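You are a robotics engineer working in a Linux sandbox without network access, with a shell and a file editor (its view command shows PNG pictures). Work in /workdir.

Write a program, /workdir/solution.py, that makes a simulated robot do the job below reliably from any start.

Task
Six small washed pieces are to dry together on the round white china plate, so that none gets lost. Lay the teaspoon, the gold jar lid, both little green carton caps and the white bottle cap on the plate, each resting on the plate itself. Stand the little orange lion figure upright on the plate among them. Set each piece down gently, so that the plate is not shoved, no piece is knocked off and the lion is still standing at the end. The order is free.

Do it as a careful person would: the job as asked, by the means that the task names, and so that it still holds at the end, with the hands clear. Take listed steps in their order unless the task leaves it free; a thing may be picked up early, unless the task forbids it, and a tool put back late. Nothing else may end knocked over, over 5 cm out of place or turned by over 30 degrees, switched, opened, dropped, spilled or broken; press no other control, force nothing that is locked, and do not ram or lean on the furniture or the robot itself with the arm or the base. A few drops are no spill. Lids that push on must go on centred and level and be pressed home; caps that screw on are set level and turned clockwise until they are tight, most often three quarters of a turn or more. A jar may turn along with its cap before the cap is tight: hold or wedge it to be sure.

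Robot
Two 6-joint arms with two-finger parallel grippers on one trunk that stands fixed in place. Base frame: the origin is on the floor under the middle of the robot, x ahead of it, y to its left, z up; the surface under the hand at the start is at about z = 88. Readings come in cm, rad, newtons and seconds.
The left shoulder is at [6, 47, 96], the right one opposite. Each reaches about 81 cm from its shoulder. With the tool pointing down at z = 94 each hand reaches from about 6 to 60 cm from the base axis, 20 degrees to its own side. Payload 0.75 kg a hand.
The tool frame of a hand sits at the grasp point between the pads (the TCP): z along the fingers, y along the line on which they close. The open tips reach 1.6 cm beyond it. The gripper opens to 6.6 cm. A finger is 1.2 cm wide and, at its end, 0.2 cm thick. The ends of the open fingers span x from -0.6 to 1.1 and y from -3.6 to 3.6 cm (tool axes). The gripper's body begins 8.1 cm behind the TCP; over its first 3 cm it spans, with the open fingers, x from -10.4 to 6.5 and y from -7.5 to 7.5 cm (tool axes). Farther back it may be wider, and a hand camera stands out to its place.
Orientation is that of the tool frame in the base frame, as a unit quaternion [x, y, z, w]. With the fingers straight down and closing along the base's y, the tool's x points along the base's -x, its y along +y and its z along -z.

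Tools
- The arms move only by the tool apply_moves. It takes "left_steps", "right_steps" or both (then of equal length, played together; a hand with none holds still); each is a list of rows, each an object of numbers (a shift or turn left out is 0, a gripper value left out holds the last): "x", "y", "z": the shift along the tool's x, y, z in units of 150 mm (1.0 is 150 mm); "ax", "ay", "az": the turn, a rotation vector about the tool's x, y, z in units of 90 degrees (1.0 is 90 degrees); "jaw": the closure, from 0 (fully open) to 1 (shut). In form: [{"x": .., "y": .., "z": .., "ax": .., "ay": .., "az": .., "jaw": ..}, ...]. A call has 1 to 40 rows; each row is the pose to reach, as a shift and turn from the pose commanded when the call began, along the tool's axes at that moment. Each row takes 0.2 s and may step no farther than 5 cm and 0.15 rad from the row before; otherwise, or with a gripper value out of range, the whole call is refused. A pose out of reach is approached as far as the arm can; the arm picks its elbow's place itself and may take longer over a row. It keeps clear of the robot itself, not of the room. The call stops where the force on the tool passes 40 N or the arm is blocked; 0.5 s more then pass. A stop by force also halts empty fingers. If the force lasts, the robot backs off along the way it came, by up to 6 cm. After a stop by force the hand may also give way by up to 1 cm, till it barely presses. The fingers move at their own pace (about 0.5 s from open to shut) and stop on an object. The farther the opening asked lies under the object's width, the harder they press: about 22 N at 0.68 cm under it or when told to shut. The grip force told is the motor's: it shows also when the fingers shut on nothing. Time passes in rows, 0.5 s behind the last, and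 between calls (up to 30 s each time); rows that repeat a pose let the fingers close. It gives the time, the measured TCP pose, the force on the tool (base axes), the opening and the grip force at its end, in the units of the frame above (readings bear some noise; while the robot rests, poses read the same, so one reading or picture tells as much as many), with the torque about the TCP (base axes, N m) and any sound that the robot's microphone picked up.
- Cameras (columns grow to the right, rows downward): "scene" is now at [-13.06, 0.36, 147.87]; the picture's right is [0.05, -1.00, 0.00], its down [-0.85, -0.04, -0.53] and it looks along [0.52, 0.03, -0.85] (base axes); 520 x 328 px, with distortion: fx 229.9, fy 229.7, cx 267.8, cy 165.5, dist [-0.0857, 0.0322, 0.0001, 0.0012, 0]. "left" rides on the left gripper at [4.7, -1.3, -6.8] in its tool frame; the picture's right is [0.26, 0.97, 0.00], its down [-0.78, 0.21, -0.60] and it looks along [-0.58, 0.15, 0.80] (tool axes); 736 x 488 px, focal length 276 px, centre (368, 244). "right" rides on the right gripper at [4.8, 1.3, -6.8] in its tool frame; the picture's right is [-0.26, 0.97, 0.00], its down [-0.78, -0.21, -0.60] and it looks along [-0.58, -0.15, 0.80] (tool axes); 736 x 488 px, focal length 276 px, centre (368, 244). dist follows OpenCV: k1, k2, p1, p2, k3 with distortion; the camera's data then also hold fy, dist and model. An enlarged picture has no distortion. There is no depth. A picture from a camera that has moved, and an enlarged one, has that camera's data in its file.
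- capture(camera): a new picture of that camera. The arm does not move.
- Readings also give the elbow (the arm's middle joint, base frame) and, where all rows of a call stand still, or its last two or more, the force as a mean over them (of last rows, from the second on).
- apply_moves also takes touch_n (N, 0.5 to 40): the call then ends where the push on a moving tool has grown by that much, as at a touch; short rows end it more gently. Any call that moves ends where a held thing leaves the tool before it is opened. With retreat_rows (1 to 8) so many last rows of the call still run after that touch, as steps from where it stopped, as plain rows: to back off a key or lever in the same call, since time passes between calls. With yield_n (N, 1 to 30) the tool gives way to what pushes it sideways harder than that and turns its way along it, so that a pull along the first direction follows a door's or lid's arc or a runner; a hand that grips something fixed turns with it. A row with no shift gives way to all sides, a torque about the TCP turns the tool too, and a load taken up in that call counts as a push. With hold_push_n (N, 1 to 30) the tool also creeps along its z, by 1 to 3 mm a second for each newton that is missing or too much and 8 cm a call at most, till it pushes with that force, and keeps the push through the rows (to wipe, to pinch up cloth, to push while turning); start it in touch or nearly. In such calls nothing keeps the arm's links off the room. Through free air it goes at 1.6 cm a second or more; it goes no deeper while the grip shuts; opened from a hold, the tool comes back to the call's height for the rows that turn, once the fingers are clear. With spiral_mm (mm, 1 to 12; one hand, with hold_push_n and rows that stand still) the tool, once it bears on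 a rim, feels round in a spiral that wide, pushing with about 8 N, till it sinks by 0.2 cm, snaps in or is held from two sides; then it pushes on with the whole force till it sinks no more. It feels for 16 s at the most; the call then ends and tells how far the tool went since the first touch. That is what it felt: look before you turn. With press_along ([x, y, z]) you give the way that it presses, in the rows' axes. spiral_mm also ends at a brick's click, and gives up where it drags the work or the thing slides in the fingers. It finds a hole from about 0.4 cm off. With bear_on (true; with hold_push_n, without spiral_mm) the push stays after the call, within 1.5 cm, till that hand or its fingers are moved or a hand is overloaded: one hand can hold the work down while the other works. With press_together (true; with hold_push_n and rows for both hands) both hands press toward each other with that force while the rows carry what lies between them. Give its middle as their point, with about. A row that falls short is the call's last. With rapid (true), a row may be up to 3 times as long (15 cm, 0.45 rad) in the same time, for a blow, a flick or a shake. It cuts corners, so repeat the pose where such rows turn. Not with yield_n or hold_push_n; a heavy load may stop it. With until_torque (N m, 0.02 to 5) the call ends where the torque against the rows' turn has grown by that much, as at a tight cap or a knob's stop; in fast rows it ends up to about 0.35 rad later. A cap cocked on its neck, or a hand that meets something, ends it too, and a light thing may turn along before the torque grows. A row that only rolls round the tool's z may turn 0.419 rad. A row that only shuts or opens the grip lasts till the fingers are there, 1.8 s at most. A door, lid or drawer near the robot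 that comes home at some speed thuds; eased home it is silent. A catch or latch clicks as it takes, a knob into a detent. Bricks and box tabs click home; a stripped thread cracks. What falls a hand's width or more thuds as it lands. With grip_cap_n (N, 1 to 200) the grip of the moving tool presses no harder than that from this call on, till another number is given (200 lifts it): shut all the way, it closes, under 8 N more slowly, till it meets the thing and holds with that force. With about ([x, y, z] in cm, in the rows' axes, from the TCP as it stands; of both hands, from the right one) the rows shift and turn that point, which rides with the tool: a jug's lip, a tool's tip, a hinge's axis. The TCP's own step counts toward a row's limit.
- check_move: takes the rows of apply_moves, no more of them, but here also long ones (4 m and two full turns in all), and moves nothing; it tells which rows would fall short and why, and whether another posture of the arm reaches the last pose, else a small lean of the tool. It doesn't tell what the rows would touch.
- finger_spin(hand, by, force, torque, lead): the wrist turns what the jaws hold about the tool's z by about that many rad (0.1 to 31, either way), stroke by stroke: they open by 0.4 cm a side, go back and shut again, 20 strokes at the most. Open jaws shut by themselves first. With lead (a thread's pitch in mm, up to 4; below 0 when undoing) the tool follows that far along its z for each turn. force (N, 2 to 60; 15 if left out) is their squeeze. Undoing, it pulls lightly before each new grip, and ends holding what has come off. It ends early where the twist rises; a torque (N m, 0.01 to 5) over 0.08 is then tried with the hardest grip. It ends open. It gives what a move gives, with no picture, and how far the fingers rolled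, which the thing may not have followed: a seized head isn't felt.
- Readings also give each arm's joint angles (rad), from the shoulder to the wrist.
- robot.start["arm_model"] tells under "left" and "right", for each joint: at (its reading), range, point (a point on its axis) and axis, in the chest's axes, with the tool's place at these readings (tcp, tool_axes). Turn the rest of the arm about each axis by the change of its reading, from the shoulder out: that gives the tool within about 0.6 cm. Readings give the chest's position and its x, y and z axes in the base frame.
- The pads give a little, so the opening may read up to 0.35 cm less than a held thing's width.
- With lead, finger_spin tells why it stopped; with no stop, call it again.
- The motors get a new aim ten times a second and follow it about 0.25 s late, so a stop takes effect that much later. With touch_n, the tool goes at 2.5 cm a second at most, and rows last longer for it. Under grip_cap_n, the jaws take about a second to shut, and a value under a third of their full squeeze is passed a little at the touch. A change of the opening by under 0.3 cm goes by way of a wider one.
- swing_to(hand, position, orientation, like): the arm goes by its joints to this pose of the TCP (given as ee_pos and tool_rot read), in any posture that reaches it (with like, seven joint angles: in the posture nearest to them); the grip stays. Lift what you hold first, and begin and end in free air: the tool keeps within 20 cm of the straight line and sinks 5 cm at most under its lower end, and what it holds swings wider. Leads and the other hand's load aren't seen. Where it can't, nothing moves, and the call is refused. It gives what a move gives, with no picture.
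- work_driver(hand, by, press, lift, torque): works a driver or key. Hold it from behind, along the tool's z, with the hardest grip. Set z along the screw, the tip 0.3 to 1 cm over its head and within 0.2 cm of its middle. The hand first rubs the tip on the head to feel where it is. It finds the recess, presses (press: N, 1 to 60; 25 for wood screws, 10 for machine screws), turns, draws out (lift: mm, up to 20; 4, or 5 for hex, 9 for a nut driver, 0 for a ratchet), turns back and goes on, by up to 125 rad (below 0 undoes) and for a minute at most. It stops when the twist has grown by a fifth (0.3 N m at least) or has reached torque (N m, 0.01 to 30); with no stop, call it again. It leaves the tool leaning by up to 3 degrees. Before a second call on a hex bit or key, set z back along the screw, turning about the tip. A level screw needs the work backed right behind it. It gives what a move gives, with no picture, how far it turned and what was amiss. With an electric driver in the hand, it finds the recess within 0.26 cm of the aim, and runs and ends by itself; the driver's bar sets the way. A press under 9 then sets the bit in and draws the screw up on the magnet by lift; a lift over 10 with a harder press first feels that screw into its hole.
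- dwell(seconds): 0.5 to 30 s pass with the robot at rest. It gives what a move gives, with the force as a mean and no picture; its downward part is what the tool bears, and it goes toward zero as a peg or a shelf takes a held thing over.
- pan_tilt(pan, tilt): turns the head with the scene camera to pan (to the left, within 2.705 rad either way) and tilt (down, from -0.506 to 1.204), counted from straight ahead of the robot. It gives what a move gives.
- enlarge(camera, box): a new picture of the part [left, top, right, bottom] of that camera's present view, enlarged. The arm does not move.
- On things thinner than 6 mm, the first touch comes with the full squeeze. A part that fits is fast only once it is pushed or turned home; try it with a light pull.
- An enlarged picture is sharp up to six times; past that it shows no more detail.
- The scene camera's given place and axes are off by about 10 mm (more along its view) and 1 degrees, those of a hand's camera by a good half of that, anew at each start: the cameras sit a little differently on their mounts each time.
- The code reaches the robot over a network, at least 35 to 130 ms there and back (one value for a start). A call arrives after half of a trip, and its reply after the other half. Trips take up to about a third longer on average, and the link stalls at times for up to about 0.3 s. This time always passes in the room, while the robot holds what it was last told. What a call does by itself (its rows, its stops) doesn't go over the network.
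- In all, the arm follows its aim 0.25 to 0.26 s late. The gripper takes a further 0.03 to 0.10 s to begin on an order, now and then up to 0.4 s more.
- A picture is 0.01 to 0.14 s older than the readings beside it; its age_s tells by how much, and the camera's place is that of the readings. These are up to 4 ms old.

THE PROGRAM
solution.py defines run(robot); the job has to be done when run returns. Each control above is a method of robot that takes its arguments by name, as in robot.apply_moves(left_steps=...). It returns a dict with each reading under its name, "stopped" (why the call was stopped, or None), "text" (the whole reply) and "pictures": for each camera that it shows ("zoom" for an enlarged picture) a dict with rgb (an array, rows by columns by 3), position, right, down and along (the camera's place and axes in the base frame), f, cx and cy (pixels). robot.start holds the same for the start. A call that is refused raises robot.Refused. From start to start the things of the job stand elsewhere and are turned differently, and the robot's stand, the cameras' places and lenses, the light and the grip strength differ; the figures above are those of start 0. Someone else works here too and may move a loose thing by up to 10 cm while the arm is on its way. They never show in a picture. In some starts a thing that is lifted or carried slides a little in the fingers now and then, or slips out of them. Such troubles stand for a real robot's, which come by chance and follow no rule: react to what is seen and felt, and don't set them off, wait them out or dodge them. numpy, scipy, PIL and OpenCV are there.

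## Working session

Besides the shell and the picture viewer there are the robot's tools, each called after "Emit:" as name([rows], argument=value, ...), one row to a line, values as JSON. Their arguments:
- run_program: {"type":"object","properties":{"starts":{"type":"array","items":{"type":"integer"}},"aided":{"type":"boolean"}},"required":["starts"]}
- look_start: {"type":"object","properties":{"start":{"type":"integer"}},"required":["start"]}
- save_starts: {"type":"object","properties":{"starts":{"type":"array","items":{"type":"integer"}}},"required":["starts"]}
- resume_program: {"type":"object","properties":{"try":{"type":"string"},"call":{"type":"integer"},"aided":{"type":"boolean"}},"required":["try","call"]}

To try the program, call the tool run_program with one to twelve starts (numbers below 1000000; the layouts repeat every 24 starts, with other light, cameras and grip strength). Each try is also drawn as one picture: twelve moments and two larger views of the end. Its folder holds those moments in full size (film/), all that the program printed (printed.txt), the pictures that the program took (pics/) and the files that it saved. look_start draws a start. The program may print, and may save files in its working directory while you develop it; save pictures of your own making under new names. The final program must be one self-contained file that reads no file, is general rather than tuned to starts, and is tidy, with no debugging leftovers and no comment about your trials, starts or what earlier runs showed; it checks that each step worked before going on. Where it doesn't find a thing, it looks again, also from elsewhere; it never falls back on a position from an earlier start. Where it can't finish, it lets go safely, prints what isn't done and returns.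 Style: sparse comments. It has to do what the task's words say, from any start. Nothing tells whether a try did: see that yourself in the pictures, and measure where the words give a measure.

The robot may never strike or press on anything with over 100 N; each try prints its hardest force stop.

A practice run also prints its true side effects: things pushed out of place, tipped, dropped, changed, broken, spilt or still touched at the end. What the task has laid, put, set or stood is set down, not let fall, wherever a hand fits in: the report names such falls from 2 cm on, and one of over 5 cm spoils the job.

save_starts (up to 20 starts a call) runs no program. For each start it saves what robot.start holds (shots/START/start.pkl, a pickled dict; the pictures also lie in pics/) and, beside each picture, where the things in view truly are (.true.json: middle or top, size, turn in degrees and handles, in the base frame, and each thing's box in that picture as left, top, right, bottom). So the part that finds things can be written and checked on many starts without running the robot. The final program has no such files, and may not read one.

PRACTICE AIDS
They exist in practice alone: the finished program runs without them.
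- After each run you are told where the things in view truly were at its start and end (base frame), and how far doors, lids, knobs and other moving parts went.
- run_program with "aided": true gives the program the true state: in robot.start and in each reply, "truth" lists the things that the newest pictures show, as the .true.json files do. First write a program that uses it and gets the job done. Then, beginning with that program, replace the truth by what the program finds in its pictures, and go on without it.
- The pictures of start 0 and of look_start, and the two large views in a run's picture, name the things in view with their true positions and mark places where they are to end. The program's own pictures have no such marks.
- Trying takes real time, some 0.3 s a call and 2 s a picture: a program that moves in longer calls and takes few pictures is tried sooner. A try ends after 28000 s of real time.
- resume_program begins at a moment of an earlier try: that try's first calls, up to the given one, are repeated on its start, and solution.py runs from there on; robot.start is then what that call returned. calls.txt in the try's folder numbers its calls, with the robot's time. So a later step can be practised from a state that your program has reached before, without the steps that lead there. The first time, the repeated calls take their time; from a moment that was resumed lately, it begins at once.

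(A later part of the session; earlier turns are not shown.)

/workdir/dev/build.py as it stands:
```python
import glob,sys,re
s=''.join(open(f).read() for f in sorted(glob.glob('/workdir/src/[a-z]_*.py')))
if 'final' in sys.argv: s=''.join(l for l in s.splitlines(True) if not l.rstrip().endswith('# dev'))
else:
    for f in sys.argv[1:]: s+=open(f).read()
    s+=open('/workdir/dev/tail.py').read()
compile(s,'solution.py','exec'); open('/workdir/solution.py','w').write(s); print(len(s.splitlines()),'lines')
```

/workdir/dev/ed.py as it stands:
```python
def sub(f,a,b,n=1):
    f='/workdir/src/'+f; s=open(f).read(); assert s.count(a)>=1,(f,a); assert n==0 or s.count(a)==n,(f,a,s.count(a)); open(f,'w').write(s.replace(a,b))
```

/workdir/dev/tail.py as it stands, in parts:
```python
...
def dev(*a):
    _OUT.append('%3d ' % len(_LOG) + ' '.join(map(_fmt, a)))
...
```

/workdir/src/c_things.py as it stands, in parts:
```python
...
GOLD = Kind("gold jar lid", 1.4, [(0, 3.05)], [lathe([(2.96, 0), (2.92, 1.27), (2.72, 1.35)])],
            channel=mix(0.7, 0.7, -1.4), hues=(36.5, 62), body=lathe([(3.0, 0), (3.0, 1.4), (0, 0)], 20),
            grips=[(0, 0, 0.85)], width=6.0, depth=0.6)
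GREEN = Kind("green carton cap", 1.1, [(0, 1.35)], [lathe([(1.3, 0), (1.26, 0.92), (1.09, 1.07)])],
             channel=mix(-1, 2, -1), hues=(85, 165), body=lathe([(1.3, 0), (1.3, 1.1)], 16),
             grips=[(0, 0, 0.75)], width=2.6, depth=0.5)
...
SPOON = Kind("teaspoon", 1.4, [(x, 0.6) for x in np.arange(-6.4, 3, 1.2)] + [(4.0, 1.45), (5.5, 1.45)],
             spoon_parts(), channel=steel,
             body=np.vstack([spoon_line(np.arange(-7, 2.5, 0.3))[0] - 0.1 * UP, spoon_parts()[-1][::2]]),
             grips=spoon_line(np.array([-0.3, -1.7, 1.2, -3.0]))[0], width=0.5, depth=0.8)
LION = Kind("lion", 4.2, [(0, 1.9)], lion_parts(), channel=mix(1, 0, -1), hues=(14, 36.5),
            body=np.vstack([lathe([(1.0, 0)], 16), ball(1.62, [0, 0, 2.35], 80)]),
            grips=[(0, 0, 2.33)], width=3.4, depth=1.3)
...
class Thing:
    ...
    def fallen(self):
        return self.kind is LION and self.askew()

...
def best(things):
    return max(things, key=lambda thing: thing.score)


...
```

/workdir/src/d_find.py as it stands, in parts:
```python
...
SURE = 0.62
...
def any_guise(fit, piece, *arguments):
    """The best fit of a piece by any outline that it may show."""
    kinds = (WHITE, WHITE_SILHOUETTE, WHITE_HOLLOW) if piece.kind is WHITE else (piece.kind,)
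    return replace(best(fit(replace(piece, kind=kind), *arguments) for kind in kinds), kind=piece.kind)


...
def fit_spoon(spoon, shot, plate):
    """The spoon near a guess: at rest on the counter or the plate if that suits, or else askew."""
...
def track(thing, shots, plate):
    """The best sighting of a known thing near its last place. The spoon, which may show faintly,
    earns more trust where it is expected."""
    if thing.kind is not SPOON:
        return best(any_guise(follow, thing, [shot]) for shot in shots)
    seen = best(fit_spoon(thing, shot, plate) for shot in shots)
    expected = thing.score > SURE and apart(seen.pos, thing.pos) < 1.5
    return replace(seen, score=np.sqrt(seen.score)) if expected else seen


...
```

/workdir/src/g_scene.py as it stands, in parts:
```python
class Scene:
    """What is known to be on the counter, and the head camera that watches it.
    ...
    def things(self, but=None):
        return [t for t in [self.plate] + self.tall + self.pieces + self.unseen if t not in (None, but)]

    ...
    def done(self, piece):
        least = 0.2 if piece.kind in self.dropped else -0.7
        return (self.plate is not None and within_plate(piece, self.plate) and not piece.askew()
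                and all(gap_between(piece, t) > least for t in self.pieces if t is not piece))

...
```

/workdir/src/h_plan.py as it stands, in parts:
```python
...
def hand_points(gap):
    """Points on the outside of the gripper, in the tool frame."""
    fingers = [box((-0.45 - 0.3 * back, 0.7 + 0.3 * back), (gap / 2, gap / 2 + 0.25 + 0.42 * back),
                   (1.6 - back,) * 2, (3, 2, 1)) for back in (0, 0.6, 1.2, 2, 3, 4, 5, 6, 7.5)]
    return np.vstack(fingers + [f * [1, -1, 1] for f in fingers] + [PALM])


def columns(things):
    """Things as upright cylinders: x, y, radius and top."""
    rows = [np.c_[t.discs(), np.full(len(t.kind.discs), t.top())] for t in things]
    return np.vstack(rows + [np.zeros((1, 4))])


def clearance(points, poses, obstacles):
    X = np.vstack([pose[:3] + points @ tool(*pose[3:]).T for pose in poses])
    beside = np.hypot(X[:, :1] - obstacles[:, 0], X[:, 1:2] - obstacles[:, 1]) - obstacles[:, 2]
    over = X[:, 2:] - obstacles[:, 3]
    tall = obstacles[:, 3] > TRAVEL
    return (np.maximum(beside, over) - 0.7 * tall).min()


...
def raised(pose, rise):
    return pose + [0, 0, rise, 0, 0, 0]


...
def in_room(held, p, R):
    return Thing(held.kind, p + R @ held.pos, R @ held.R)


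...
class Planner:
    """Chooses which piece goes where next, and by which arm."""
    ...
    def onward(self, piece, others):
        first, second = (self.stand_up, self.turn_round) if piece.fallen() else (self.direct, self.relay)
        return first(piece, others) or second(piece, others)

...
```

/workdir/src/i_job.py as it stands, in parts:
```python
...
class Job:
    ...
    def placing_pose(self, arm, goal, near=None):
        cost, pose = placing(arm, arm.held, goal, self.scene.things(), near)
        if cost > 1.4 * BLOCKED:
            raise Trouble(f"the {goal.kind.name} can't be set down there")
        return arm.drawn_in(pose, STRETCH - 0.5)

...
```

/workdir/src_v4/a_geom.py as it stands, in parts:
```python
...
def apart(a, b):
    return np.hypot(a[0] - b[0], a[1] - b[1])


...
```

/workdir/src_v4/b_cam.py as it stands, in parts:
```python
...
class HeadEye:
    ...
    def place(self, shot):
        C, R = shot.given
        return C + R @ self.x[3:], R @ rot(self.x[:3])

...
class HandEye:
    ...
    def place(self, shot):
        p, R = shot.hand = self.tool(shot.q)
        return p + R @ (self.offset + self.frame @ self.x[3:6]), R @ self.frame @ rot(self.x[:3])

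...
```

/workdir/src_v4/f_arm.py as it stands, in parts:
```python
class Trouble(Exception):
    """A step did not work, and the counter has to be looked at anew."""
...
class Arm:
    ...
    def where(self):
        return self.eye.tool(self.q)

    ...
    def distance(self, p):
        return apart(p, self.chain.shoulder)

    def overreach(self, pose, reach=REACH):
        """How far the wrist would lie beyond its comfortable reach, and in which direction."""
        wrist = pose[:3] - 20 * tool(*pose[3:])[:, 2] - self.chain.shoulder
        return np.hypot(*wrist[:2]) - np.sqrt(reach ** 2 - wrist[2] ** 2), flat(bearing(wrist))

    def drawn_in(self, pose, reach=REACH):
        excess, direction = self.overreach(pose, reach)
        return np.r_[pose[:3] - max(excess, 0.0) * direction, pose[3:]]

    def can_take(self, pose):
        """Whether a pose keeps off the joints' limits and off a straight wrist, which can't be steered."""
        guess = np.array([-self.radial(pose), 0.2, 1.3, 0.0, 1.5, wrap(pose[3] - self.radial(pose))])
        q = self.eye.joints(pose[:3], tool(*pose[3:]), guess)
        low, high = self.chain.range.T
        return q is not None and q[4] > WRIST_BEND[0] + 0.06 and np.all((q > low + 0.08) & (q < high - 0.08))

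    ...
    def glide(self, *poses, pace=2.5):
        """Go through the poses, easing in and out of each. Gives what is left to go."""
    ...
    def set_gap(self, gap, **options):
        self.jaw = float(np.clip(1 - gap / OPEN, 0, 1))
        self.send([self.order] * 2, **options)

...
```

```bash
cd /workdir/dev; export OMP_NUM_THREADS=1 OPENBLAS_NUM_THREADS=1; python - <<'E'
from ed import sub
sub('d_find.py','''    """The best sighting of a known thing near its last place. The spoon, which may show faintly,
    earns more trust where it is expected."""
    if thing.kind is not SPOON:
        return best(any_guise(follow, thing, [shot]) for shot in shots)
    seen = best(fit_spoon(thing, shot, plate) for shot in shots)
    expected = thing.score > SURE and apart(seen.pos, thing.pos) < 1.5
''','''    """The best sighting of a known thing near its last place. The spoon and the coloured caps,
    which may show faintly, earn more trust where they are expected."""
    if thing.kind is SPOON:
        seen = best(fit_spoon(thing, shot, plate) for shot in shots)
    else:
        seen = best(any_guise(follow, thing, [shot]) for shot in shots)
    expected = thing.kind in (SPOON, GREEN, GOLD) and thing.score > SURE and apart(seen.pos, thing.pos) < 1.5
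''')
E
cat sim.py; python build.py final
```

```text
from t11 import *
class Kin:
    class Refused(Exception): pass
    def __init__(s,start):
        s.start=start; s.cmd={}; s.t={}; s.q={}; s.gap={'left':6.6,'right':6.6}; s.width=0; s.q5=9; s.room=9; s.notes=[]; s.calls=0
    def reply(s,text=''):
        d=dict(stopped=None,text=text)
        for a in s.job.arms:
            if a.side in s.q: q=np.insert(s.true(a),2,0)
            else: q=s.start[a.side+'_joint angles']
            d[a.side+'_joint angles']=q; d[a.side+'_finger_gap']=s.gap[a.side]
        return d
    def true(s,a):
        o=s.q[a.side]; lo,hi=np.array(a.band(o))-a.learnt; s.t[a.side]=np.clip(s.t.get(a.side,o),o+lo,o+hi); return s.t[a.side]
    def arm(s,h): return s.job.arms[h=='right']
    def swing_to(s,hand,position,orientation):
        a=s.arm(hand); s.cmd[hand]=np.array(position),Rotation.from_quat(orientation).as_matrix()
        s.q[hand]=a.chain.inverse(*s.cmd[hand],np.array([0.3*a.sign,-0.5,1.8,0,1.8,0])); return s.reply()
    def apply_moves(s,left_steps=None,right_steps=None,**o):
        h='left' if left_steps else 'right'; a=s.arm(h); p0,R0=pl,Rl=s.cmd[h]; s.calls+=1; P=[]
        for r in left_steps or right_steps:
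            p,R=p0+R0@np.array([r['x'],r['y'],r['z']])*15,R0@rot(np.array([r['ax'],r['ay'],r['az']])*np.pi/2)
            if np.linalg.norm(p-pl)>5 or np.linalg.norm(rotvec(Rl.T@R))>0.15: raise s.Refused('long row')
            P.append((p,R)); pl,Rl=p,R
        s.gap[h]=max(6.6*(1-r['jaw']),s.width if r['jaw']>0.99 else 0)
        obs=columns(t for t in s.job.scene.things() if t.kind is not PLATE and t is not s.target)
        for p,R in P:
            q=a.chain.inverse(p,R,s.q[h])
            if q is None or np.any(q<a.chain.range[:,0]) or np.any(q>a.chain.range[:,1]):
                s.notes.append('limit %s'%q); return s.reply('out of reach')
            s.q[h]=q; s.cmd[h]=p,R; s.q5=min(s.q5,q[4])
            p,R=a.chain.forward(s.true(a))[:2]
            X=p+hand_points(round(s.gap[h],1))@R.T
            if a.held: X=np.vstack([X,in_room(a.held,p,R).body()])
            if len(obs)>1:
                c=np.maximum(np.hypot(X[:,:1]-obs[:,0],X[:,1:2]-obs[:,1])-obs[:,2],X[:,2:]-obs[:,3]).min()
                if c<s.room:
                    s.room=c; D=np.maximum(np.hypot(X[:,:1]-obs[:,0],X[:,1:2]-obs[:,1])-obs[:,2],X[:,2:]-obs[:,3]); i,k=np.unravel_index(D.argmin(),D.shape); import traceback; s.where=([f.name for f in traceback.extract_stack()[-5:-3]],np.round((X[i]-p)@R,1).tolist(),np.round(obs[k,2:],1).tolist())
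        return s.reply()
class Sim(Job):
    def sight(s,arm,piece,spans): return replace(piece)
    def see_load(s,arm): pass
    def survey(s): s.scene.pieces.sort(key=lambda t:list(PIECES).index(t.kind))
    def calibrate(s,*a): return True
    def transfer(s,p):
        s.log.append('%s%s%s:%.2f'%(p.arm.side[0].upper(),p.piece.kind.name[:3],'' if over_plate(p.goal,s.scene.plate) else '*',p.pose[4])); s.robot.width=p.piece.kind.width; s.robot.target=p.piece
        try: return Job.transfer(s,p)
        except Trouble as t: s.log.append('!%s'%t); raise
        finally: s.robot.target=None
    def let_go(s,arm):
        t=in_room(arm.held,*arm.where())
        if t.kind is LION and not t.fallen() and t.tilt()>0.1: s.log.append('(%.0f)'%np.degrees(t.tilt()))
        Job.let_go(s,arm); s.robot.target=s.scene.pieces[-1]
def make(n):
    j0=layout(n); r=Kin(j0.robot.start); j=Sim(r); r.job=j; r.target=None; j.log=[]
    c=j.scene=j.planner.scene=j0.scene
    off=[t for t in c.tall if t.kind is BOTTLE][0].pos[1]+17; j.off=off
    c.bare=lambda th: all(gap_between(th,t)>3 for t in c.things()) and (th.discs()[:,0]-th.discs()[:,2]).min()>27 and (th.discs()[:,1]-th.discs()[:,2]).min()>-33+off
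    c.follow_plate=lambda shots: np.zeros(3); c.zoom_on=lambda *a: None
    for a in j.arms: a.look=lambda: None
    return j
def free(j,t,but):
    d=t.discs(); return all(gap_between(t,u)>0.3 for u in j.scene.things(but=but)) and (d[:,0]-d[:,2]).min()>25 and (d[:,0]+d[:,2]).max()<71 and d[:,1].min()>-35+j.off
def fallen(rng,at,plate):
    R=rot(rng.uniform(0,7)*UP)@rot([0,np.radians(rng.choice([74,104])),0])@rot(rng.uniform(0,7)*UP)
    return touching(Thing(LION,np.r_[at[:2],90]-R@LION.grips[0],R,1.0),plate)
def scenario(mode,k):
    rng=np.random.default_rng(k); j=make(k%24); c=j.scene
    if mode in('fall','fallplate'):
        lion=c.pieces[-1]; play(j,rng); on=c.pieces[-1]; c.pieces[-1]=lion
        while True:
            t=fallen(rng,(lion.pos+flat(rng.uniform(0,7))*rng.uniform(2,11)) if mode=='fall' else on.pos+np.r_[rng.uniform(-2.5,2.5,2),0],c.plate)
            if free(j,t,lion) if mode=='fall' else within_plate(t,c.plate) and all(gap_between(t,u)>-0.5 for u in c.pieces[:-1]): break
        c.pieces[-1]=t; what=fmt(t)
    elif mode=='move':
        while True:
            u=rng.choice([c.plate]+c.pieces); t=replace(u,pos=u.pos+flat(rng.uniform(0,7))*rng.uniform(4,10))
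            if free(j,t,u): break
        u.pos=t.pos; what=fmt(u)
    else: what=''
    return j,what
if __name__=='__main__':
    import io,contextlib
    for k in range(int(sys.argv[2]),int(sys.argv[3])):
        j,what=scenario(sys.argv[1],k); t0=time.time()
        with contextlib.redirect_stdout(io.StringIO()): j.work()
        u=j.scene.undone(); r=j.robot
        if u or '-q' not in sys.argv or r.room<0 or r.notes or any(x[0]=='!' for x in j.log):
            print(k,what,' '.join(j.log)[:230],'UNDONE %s'%u if u else '','q5 %.2f room %.2f'%(r.q5,r.room),r.notes[:1] or '',r.where if r.room<0 else '','%.0fs'%(time.time()-t0),flush=True)
1767 lines
```

Emit:
run_program(starts=[114,117,107])

```text
start 114: the program ran to its end; ended at 409 s after 242 calls; force stops 0; side effects: none; picture: runs/015_start114/film.png
truly, at the start (base frame, cm): teaspoon middle [31.8, -22.9, 88.7], turned -116.0 degrees; side plate middle [43.1, 3.5, 89.0], turned 4.0 degrees; lid middle [50.0, -17.0, 88.7], turned -90.0 degrees; lid middle [39.0, 21.0, 88.5], turned -90.0 degrees; lid middle [40.0, -15.0, 88.5], turned -90.0 degrees; washing-up liquid cap middle [30.0, 17.0, 88.9], turned -90.0 degrees; lion straw topper middle [59.7, 14.4, 90.0], turned -61.0 degrees; top linen unit drawer middle [42.1, 9.1, 77.2], slid to 0.0 (shut 0.0, open 38.5); spray bottle trigger middle [65.0, -13.3, 110.5], turned to -0.0 degrees (shut 0.0, open 20.0); spray bottle middle [65.0, -17.0, 101.5], turned -90.0 degrees; kitchen roll middle [65.0, 31.0, 99.5], turned -90.0 degrees
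truly, at the end (base frame, cm): teaspoon middle [39.7, 5.9, 89.7], turned -125.0 degrees; side plate middle [43.1, 3.5, 89.0], turned 3.0 degrees; lid middle [42.2, -1.4, 89.6], turned -73.0 degrees; lid middle [48.3, 4.8, 89.2], turned -62.0 degrees; lid middle [47.9, 0.9, 89.2], turned -102.0 degrees; washing-up liquid cap middle [46.3, 8.7, 89.8], turned -152.0 degrees; lion straw topper middle [43.3, 4.7, 90.6], turned -112.0 degrees; kitchen roll middle [65.0, 31.0, 99.5], turned -90.0 degrees
truly, parts that move: top linen unit drawer slides from 0 (shut) to 385 (open) mm: 0 at the start, 0 to 0 on the way, 0 at the end; spray bottle trigger turns from 0 (shut) to 20 (open) degrees: -0 at the start, -0 to -0 on the way, -0 at the end; pure water lever turns from 0 (shut) to 80 (open) degrees: 0 at the start, 0 to 0 on the way, 0 at the end; heater temperature dial turns from -45 (shut) to 45 (open) degrees: 0 at the start, 0 to 0 on the way, 0 at the end; heater power button slides from 0 (shut) to 4 (open) mm: -0 at the start, -0 to -0 on the way, -0 at the end; second linen unit drawer slides from 0 (shut) to 385 (open) mm: 0 at the start, 0 to 0 on the way, 0 at the end; filtered water lever turns from 0 (shut) to 80 (open) degrees: 0 at the start, 0 to 0 on the way, 0 at the end
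All six pieces are on the plate, and the lion stands.

start 117: the program ran to its end; ended at 334 s after 198 calls; force stops 0; side effects: none; picture: runs/015_start117/film.png
truly, at the start (base frame, cm): teaspoon middle [31.7, -29.1, 88.7], turned -50.0 degrees; side plate middle [45.0, 6.7, 89.0], turned 88.0 degrees; lid middle [50.0, -17.0, 88.7], turned -90.0 degrees; lid middle [39.0, 21.0, 88.5], turned -90.0 degrees; lid middle [40.0, -15.0, 88.5], turned -90.0 degrees; washing-up liquid cap middle [30.0, 17.0, 88.9], turned -90.0 degrees; lion straw topper middle [59.3, 17.0, 90.0], turned -94.0 degrees; top linen unit drawer middle [42.1, 9.1, 77.2], slid to 0.0 (shut 0.0, open 38.5); spray bottle trigger middle [65.0, -13.3, 110.5], turned to -0.0 degrees (shut 0.0, open 20.0); spray bottle middle [65.0, -17.0, 101.5], turned -90.0 degrees; kitchen roll middle [65.0, 31.0, 99.5], turned -90.0 degrees
truly, at the end (base frame, cm): teaspoon middle [45.4, 4.4, 89.6], turned 54.0 degrees; side plate middle [45.0, 6.7, 89.0], turned 88.0 degrees; lid middle [40.3, 5.6, 89.6], turned -85.0 degrees; lid middle [48.6, 2.9, 89.2], turned -97.0 degrees; lid middle [46.1, 0.0, 89.5], turned -67.0 degrees; washing-up liquid cap middle [51.8, 6.0, 89.9], turned -47.0 degrees; lion straw topper middle [44.1, 10.6, 90.6], turned -145.0 degrees; kitchen roll middle [65.0, 31.0, 99.5], turned -90.0 degrees
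truly, parts that move: top linen unit drawer slides from 0 (shut) to 385 (open) mm: 0 at the start, 0 to 0 on the way, 0 at the end; spray bottle trigger turns from 0 (shut) to 20 (open) degrees: -0 at the start, -0 to -0 on the way, -0 at the end; pure water lever turns from 0 (shut) to 80 (open) degrees: 0 at the start, 0 to 0 on the way, 0 at the end; second linen unit drawer slides from 0 (shut) to 385 (open) mm: 0 at the start, 0 to 0 on the way, 0 at the end; filtered water lever turns from 0 (shut) to 80 (open) degrees: 0 at the start, 0 to 0 on the way, 0 at the end
the lion is not where it was
All six pieces are on the plate, and the lion stands.

start 107: the program ran to its end; ended at 368 s after 214 calls; force stops 0; side effects: none; picture: runs/015_start107/film.png
truly, at the start (base frame, cm): teaspoon middle [36.8, -22.8, 88.7], turned -36.0 degrees; side plate middle [54.6, 10.0, 89.0], turned -66.0 degrees; lid middle [50.0, -12.0, 88.7], turned -90.0 degrees; lid middle [39.0, 26.0, 88.5], turned -90.0 degrees; lid middle [40.0, -10.0, 88.5], turned -90.0 degrees; washing-up liquid cap middle [30.0, 22.0, 88.9], turned -90.0 degrees; lion straw topper middle [45.4, 37.6, 90.0], turned 134.0 degrees; top linen unit drawer middle [42.1, 14.1, 77.2], slid to 0.0 (shut 0.0, open 38.5); spray bottle middle [65.0, -12.0, 101.5], turned -90.0 degrees; kitchen roll middle [65.0, 36.0, 99.5], turned -90.0 degrees; heater power button middle [45.4, -21.3, 144.0], slid to -0.0 (shut 0.0, open 0.4)
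truly, at the end (base frame, cm): teaspoon middle [57.5, 12.7, 89.6], turned 127.0 degrees; side plate middle [54.6, 10.0, 89.0], turned -66.0 degrees; lid middle [51.1, 5.6, 89.8], turned -79.0 degrees; lid middle [50.6, 14.2, 89.2], turned -59.0 degrees; lid middle [48.6, 10.7, 89.4], turned -36.0 degrees; washing-up liquid cap middle [53.9, 11.1, 89.5], turned -99.0 degrees; lion straw topper middle [57.3, 6.9, 90.6], turned 126.0 degrees; heater temperature dial middle [44.8, -36.5, 143.0], turned to 0.0 degrees (shut -45.0, open 45.0); kitchen roll middle [65.0, 36.0, 99.5], turned -90.0 degrees; pure water lever middle [64.0, -42.7, 93.0], turned to 0.0 degrees (shut 0.0, open 80.0)
truly, parts that move: top linen unit drawer slides from 0 (shut) to 385 (open) mm: 0 at the start, 0 to 0 on the way, 0 at the end; heater power button slides from 0 (shut) to 4 (open) mm: -0 at the start, -0 to -0 on the way, -0 at the end; heater temperature dial turns from -45 (shut) to 45 (open) degrees: 0 at the start, 0 to 0 on the way, 0 at the end; pure water lever turns from 0 (shut) to 80 (open) degrees: 0 at the start, 0 to 0 on the way, 0 at the end; filtered water lever turns from 0 (shut) to 80 (open) degrees: 0 at the start, 0 to 0 on the way, 0 at the end; tap spout turns from -35 (shut) to 75 (open) degrees: 0 at the start, 0 to 0 on the way, 0 at the end; spray bottle trigger turns from 0 (shut) to 20 (open) degrees: -0 at the start, -0 to -0 on the way, -0 at the end; second linen unit drawer slides from 0 (shut) to 385 (open) mm: 0 at the start, 0 to 0 on the way, 0 at the end
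All six pieces are on the plate, and the lion stands.
```

View /workdir/runs/015_start117/film.png

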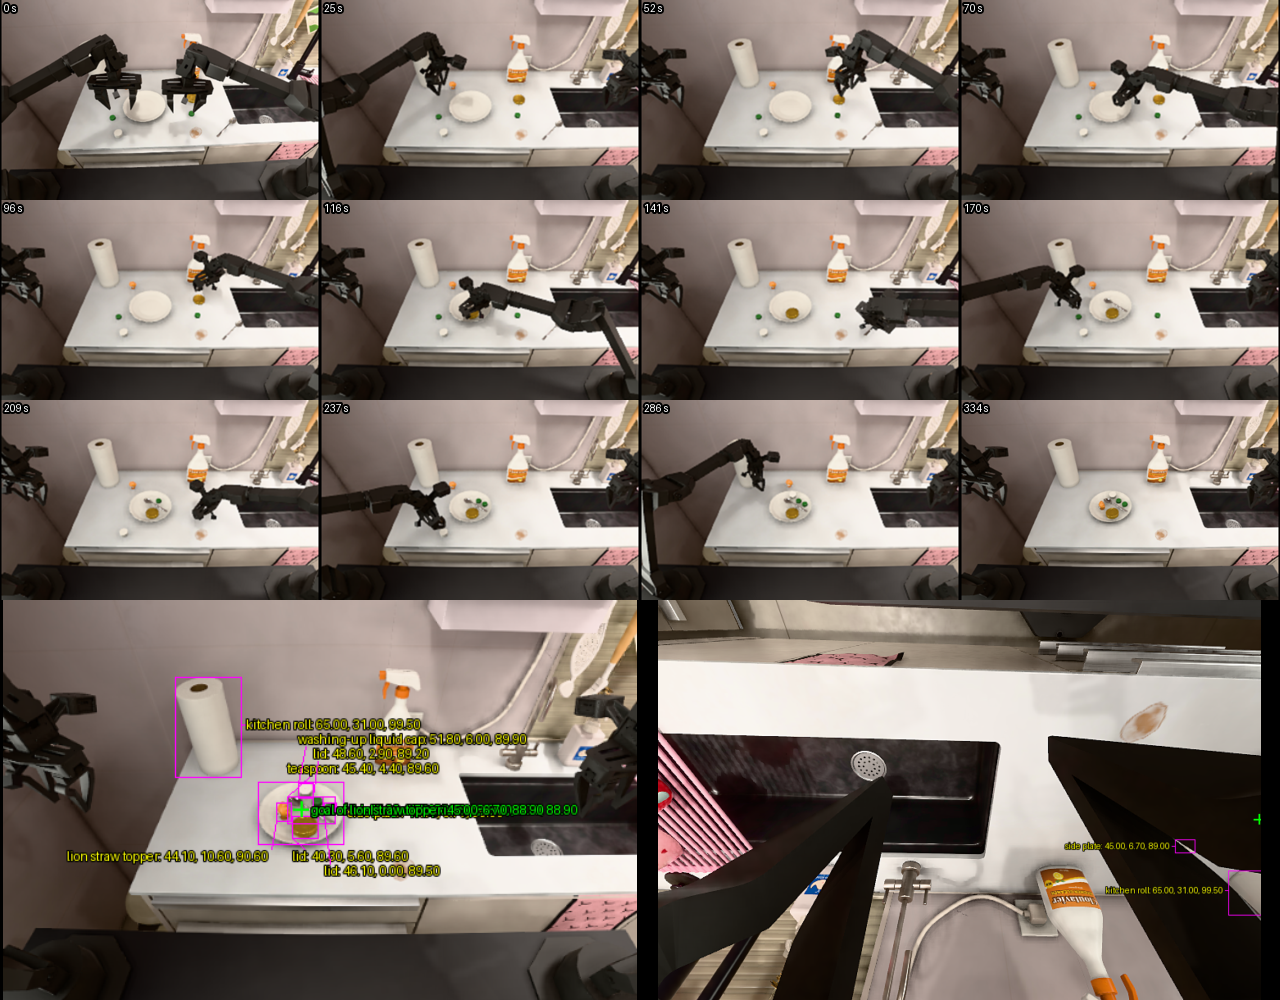

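```bash
cd /workdir; cp -r src src_v5; ls runs/015_start117 runs/015_start117/film; ls runs/015_start117/pics | tail -30; sed -n 1,12p runs/015_start117/calls.txt | cut -c1-200
```

```text
runs/015_start117:
calls.txt
film
film.png
pics
printed.txt
solution.py

runs/015_start117/film:
00_0s.png
01_25s.png
02_52s.png
03_70s.png
04_96s.png
05_116s.png
06_141s.png
07_170s.png
08_209s.png
09_237s.png
10_286s.png
11_334s.png
191_zoom.json
191_zoom.png
192_zoom.json
192_zoom.png
193_zoom.json
193_zoom.png
196_left.json
196_left.png
198_left.json
198_left.png
202_left.json
202_left.png
204_left.json
204_left.png
210_left.json
210_left.png
211_zoom.json
211_zoom.png
212_left.json
212_left.png
214_left.json
214_left.png
224_zoom.json
224_zoom.png
225_zoom.json
225_zoom.png
226_zoom.json
226_zoom.png
227_zoom.json
227_zoom.png
1 1.6 s swing_to
2 3.2 s swing_to
3 4.3 s pan_tilt
4 4.3 s capture
5 4.4 s enlarge
6 4.4 s enlarge
7 4.5 s enlarge
8 4.5 s enlarge
9 14.3 s apply_moves
10 14.3 s capture
11 17.9 s apply_moves
12 18.0 s capture
```

```bash
cd /workdir/dev; cat > x_topple.py <<'E'


_carry, _count = Job.carry, []
def _seed(robot):
    return int(abs(robot.start["left_ee_pos"][0] * 1e3 + robot.start["right_ee_pos"][1] * 1e5))
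def _topple_carry(self, arm, pose):
    goal_on_plate = apart(pose, self.scene.plate.pos) < 10
    if arm.held.kind is not LION or len(_count) >= (3 if _MODE == "counter" else 1) or not goal_on_plate \
            or in_room(arm.held, *arm.where()).fallen():
        return _carry(self, arm, pose)
    _count.append(1)
    rng = np.random.default_rng([_seed(self.robot), len(_count)])
    if _MODE == "counter":
        lion = in_room(arm.held, *arm.where())
        spots = list(itertools.islice(self.planner.spots(lion, [np.eye(3)], lambda s: apart(s.pos, lion.pos) + max(arm.distance(s.pos), 50)), 8))
        pose = self.placing_pose(arm, spots[rng.integers(len(spots))])
    _carry(self, arm, pose)
    p = raised(arm.pose, 0.8)
    for _ in range(50):
        way = rng.uniform(0, 2 * np.pi)
        t = p + [0, 0, 0, 0, 0.72 * np.cos(way), 0.72 * np.sin(way)]
        if arm.can_take(t) and arm.overreach(t)[0] < 0 and clearance(hand_points(5.0), [t], columns(self.scene.things())) > 0.2:
            break
    else:
        t = p
    arm.glide(t, pace=1.0)
    arm.set_gap(5.2)
    arm.glide(arm.drawn_in(raised(t, 3)), arm.drawn_in(raised(p, 3.5)), pace=1.0)
    dev('DROPPED', way)
    raise Trouble("test drop")
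Job.carry = _topple_carry
if _MODE == "counter":
    _next = Planner.next_plan
    def _lion_only(self):
        for t in self.scene.pieces:
            if t.kind is LION and not self.scene.done(t):
                return self.onward(t, self.scene.things(but=t))
    Planner.next_plan = _lion_only
    _undone = Scene.undone
    Scene.undone = lambda self: [n for n in _undone(self) if n == "lion"]
E
echo '
_MODE = "counter"' > m_counter.py; echo '
_MODE = "plate"' > m_plate.py; python build.py m_counter.py x_topple.py; cat v.sh; cat moves.py
```

```text
1857 lines
#!/bin/bash
sed -e 's/<kitch[^>]*> //; s/<spray[^>]*> //; s/<tap[^>]*> //' /workdir/runs/$1/dev.txt | grep -v -e glide -e sink ${2:+-e $2} | cut -c1-${W:-190}
from lib import *
# print every change of the true place of the plate (or of a named kind)
def moves(run,kinds=('plate',),tol=0.05):
    st,L=rec(run); last={}
    for i,(n,kw,d) in enumerate(L):
        for t in d.get('truth') or []:
            k=kind_of(t)
            if k in kinds:
                v=np.r_[t['centre'],t['yaw']/10,t.get('tilt',0)/10]
                if k not in last or np.abs(v-last[k]).max()>tol: print(run,i+1,n,k,t['centre'],t['yaw'],t.get('tilt'))
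                last[k]=v
if __name__=='__main__':
    for r in sys.argv[2:]: moves(r,sys.argv[1].split(','))
```

Emit:
run_program(starts=[26,27,29,30], aided=true)

```text
start 26: the program ran to its end; ended at 657 s after 301 calls; force stops 0; side effects: straw topper tipped; picture: runs/016_start26/film.png
truly, at the start (base frame, cm): teaspoon middle [41.8, -28.7, 88.7], turned 9.0 degrees; side plate middle [44.6, -6.1, 89.0], turned 96.0 degrees; lid middle [55.0, -22.0, 88.7], turned -90.0 degrees; lid middle [44.0, 16.0, 88.5], turned -90.0 degrees; lid middle [45.0, -20.0, 88.5], turned -90.0 degrees; washing-up liquid cap middle [35.0, 12.0, 88.9], turned -90.0 degrees; lion straw topper middle [57.2, 13.8, 90.0], turned -25.0 degrees; top linen unit drawer middle [47.1, 4.1, 77.2], slid to 0.0 (shut 0.0, open 38.5); spray bottle trigger middle [70.0, -18.3, 110.5], turned to -0.0 degrees (shut 0.0, open 20.0); spray bottle middle [70.0, -22.0, 101.5], turned -90.0 degrees
truly, at the end (base frame, cm): teaspoon middle [41.8, -28.7, 88.7], turned 9.0 degrees; side plate middle [44.6, -6.1, 89.0], turned 96.0 degrees; lid middle [55.0, -22.0, 88.7], turned -90.0 degrees; lid middle [44.0, 16.0, 88.5], turned -90.0 degrees; lid middle [45.0, -20.0, 88.5], turned -90.0 degrees; washing-up liquid cap middle [35.0, 12.0, 88.9], turned -90.0 degrees; lion straw topper middle [44.5, 31.0, 90.0], turned 46.0 degrees
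truly, parts that move: top linen unit drawer slides from 0 (shut) to 385 (open) mm: 0 at the start, 0 to 0 on the way, 0 at the end; spray bottle trigger turns from 0 (shut) to 20 (open) degrees: -0 at the start, -0 to -0 on the way, -0 at the end; second linen unit drawer slides from 0 (shut) to 385 (open) mm: 0 at the start, 0 to 0 on the way, 0 at the end; pure water lever turns from 0 (shut) to 80 (open) degrees: 0 at the start, 0 to 0 on the way, 0 at the end
test drop
test drop
the lion is not where it was
the lion is not where it was
the lion is not where it was
the lion is not where it was
the lion is not where it was
the lion is not where it was
the lion is not where it was
the lion is not where it was
the lion is not where it was
the lion is not where it was
the lion is not where it was
the lion is not where it was
the lion is not where it was
the lion is not where it was
the lion is not where it was
the lion is not where it was
the lion is not where it was
the lion is not where it was
the lion is not where it was
the lion is not where it was
the lion is not where it was
the lion is not where it was
the lion is not where it was
Not done: lion
calls 301 cpu 82

start 27: the program ran to its end; ended at 588 s after 299 calls; force stops 0; side effects: none; picture: runs/016_start27/film.png
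truly, at the start (base frame, cm): teaspoon middle [30.9, -18.0, 88.7], turned 110.0 degrees; side plate middle [48.6, 8.6, 89.0], turned 67.0 degrees; lid middle [50.0, -12.0, 88.7], turned -90.0 degrees; lid middle [39.0, 26.0, 88.5], turned -90.0 degrees; lid middle [40.0, -10.0, 88.5], turned -90.0 degrees; washing-up liquid cap middle [30.0, 22.0, 88.9], turned -90.0 degrees; lion straw topper middle [51.2, 40.5, 90.0], turned 82.0 degrees; kitchen roll middle [65.0, 36.0, 99.5], turned -90.0 degrees; top linen unit drawer middle [42.1, 14.1, 77.2], slid to 0.0 (shut 0.0, open 38.5); spray bottle trigger middle [65.0, -8.3, 110.5], turned to -0.0 degrees (shut 0.0, open 20.0); spray bottle middle [65.0, -12.0, 101.5], turned -90.0 degrees
truly, at the end (base frame, cm): teaspoon middle [30.9, -18.0, 88.7], turned 110.0 degrees; side plate middle [48.6, 8.6, 89.0], turned 67.0 degrees; lid middle [50.0, -12.0, 88.7], turned -90.0 degrees; lid middle [39.0, 26.0, 88.5], turned -90.0 degrees; lid middle [40.0, -10.0, 88.5], turned -90.0 degrees; washing-up liquid cap middle [30.0, 22.0, 88.9], turned -90.0 degrees; lion straw topper middle [51.5, 11.4, 90.6], turned -137.0 degrees; kitchen roll middle [65.0, 36.0, 99.5], turned -90.0 degrees; pure water lever middle [64.0, -42.8, 93.0], turned to 0.0 degrees (shut 0.0, open 80.0); pink hand towel middle [26.5, -58.5, 72.3], its own corners [[24.6, -48.9, 59.8], [25.4, -68.4, 59.8], [27.6, -67.9, 65.1], [27.7, -48.6, 65.2]], 8% lying open; filtered water lever middle [64.0, -50.4, 93.0], turned to 0.0 degrees (shut 0.0, open 80.0)
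truly, parts that move: top linen unit drawer slides from 0 (shut) to 385 (open) mm: 0 at the start, 0 to 0 on the way, 0 at the end; spray bottle trigger turns from 0 (shut) to 20 (open) degrees: -0 at the start, -0 to -0 on the way, -0 at the end; filtered water lever turns from 0 (shut) to 80 (open) degrees: 0 at the start, 0 to 0 on the way, 0 at the end; tap spout turns from -35 (shut) to 75 (open) degrees: 0 at the start, 0 to 0 on the way, 0 at the end; pure water lever turns from 0 (shut) to 80 (open) degrees: 0 at the start, 0 to 0 on the way, 0 at the end; second linen unit drawer slides from 0 (shut) to 385 (open) mm: 0 at the start, 0 to 0 on the way, 0 at the end
test drop
the lion is not where it was
the lion is not where it was
the lion is not where it was
the lion is not where it was
the lion is not where it was
the plate is out of sight
the plate is out of sight
test drop
the plate is out of sight
the plate is out of sight
test drop
All six pieces are on the plate, and the lion stands.
calls 299 cpu 42

start 29: the program ran to its end; ended at 660 s after 253 calls; force stops 0; side effects: straw topper tipped; picture: runs/016_start29/film.png
truly, at the start (base frame, cm): teaspoon middle [35.4, -21.5, 88.7], turned -2.0 degrees; side plate middle [46.7, 0.1, 89.0], turned -98.0 degrees; lid middle [50.0, -17.0, 88.7], turned -90.0 degrees; lid middle [39.0, 21.0, 88.5], turned -90.0 degrees; lid middle [40.0, -15.0, 88.5], turned -90.0 degrees; washing-up liquid cap middle [30.0, 17.0, 88.9], turned -90.0 degrees; lion straw topper middle [50.6, 24.2, 90.0], turned 7.0 degrees; spray bottle trigger middle [65.0, -13.3, 110.5], turned to -0.0 degrees (shut 0.0, open 20.0); top linen unit drawer middle [42.1, 9.1, 77.2], slid to 0.0 (shut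 0.0, open 38.5); spray bottle middle [65.0, -17.0, 101.5], turned -90.0 degrees
truly, at the end (base frame, cm): teaspoon middle [35.4, -21.5, 88.7], turned -2.0 degrees; side plate middle [46.7, 0.1, 89.0], turned -98.0 degrees; lid middle [50.0, -17.0, 88.7], turned -90.0 degrees; lid middle [39.0, 21.0, 88.5], turned -90.0 degrees; lid middle [40.0, -15.0, 88.5], turned -90.0 degrees; washing-up liquid cap middle [30.0, 17.0, 88.9], turned -90.0 degrees; lion straw topper middle [48.5, 11.7, 90.0], turned 46.0 degrees; kitchen roll middle [65.0, 31.0, 99.5], turned -90.0 degrees; pure water lever middle [64.0, -47.8, 93.0], turned to 0.0 degrees (shut 0.0, open 80.0)
truly, parts that move: spray bottle trigger turns from 0 (shut) to 20 (open) degrees: -0 at the start, -0 to -0 on the way, -0 at the end; top linen unit drawer slides from 0 (shut) to 385 (open) mm: 0 at the start, 0 to 0 on the way, 0 at the end; pure water lever turns from 0 (shut) to 80 (open) degrees: 0 at the start, 0 to 0 on the way, 0 at the end; second linen unit drawer slides from 0 (shut) to 385 (open) mm: 0 at the start, 0 to 0 on the way, 0 at the end; filtered water lever turns from 0 (shut) to 80 (open) degrees: 0 at the start, 0 to 0 on the way, 0 at the end; heater temperature dial turns from -45 (shut) to 45 (open) degrees: 0 at the start, 0 to 0 on the way, 0 at the end
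test drop
the lion is not where it was
the lion is not where it was
the lion is not where it was
the lion is not where it was
the lion is not where it was
the lion is not where it was
the lion is not where it was
the lion is not where it was
the lion is not where it was
the lion is not where it was
the lion is not where it was
the lion is not where it was
the lion is not where it was
the lion is not where it was
the lion is not where it was
the lion is not where it was
the lion is not where it was
the lion is not where it was
the lion is not where it was
the lion is not where it was
the lion is not where it was
the lion is not where it was
the lion is not where it was
the lion is not where it was
Not done: lion
calls 253 cpu 127

start 30: the program ran to its end; ended at 445 s after 228 calls; force stops 0; side effects: none; picture: runs/016_start30/film.png
truly, at the start (base frame, cm): teaspoon middle [42.2, -31.8, 88.7], turned 93.0 degrees; side plate middle [50.6, -2.0, 89.0], turned -157.0 degrees; lid middle [50.0, -22.0, 88.7], turned -90.0 degrees; lid middle [39.0, 16.0, 88.5], turned -90.0 degrees; lid middle [40.0, -20.0, 88.5], turned -90.0 degrees; washing-up liquid cap middle [30.0, 12.0, 88.9], turned -90.0 degrees; lion straw topper middle [45.3, 21.4, 90.0], turned 156.0 degrees; top linen unit drawer middle [42.1, 4.1, 77.2], slid to 0.0 (shut 0.0, open 38.5); spray bottle trigger middle [65.0, -18.3, 110.5], turned to -0.0 degrees (shut 0.0, open 20.0); spray bottle middle [65.0, -22.0, 101.5], turned -90.0 degrees; kitchen roll middle [65.0, 26.0, 99.5], turned -90.0 degrees
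truly, at the end (base frame, cm): teaspoon middle [42.2, -31.8, 88.7], turned 93.0 degrees; side plate middle [50.6, -2.0, 89.0], turned -157.0 degrees; lid middle [50.0, -22.0, 88.7], turned -90.0 degrees; lid middle [39.0, 16.0, 88.5], turned -90.0 degrees; lid middle [40.0, -20.0, 88.5], turned -90.0 degrees; washing-up liquid cap middle [30.0, 12.0, 88.9], turned -90.0 degrees; lion straw topper middle [48.8, 1.6, 90.6], turned 63.0 degrees; kitchen roll middle [65.0, 26.0, 99.5], turned -90.0 degrees
truly, parts that move: top linen unit drawer slides from 0 (shut) to 385 (open) mm: 0 at the start, 0 to 0 on the way, 0 at the end; spray bottle trigger turns from 0 (shut) to 20 (open) degrees: -0 at the start, -0 to -0 on the way, -0 at the end; second linen unit drawer slides from 0 (shut) to 385 (open) mm: 0 at the start, 0 to 0 on the way, 0 at the end; pure water lever turns from 0 (shut) to 80 (open) degrees: 0 at the start, 0 to 0 on the way, 0 at the end
test drop
the lion is not where it was
test drop
test drop
All six pieces are on the plate, and the lion stands.
calls 228 cpu 34
```

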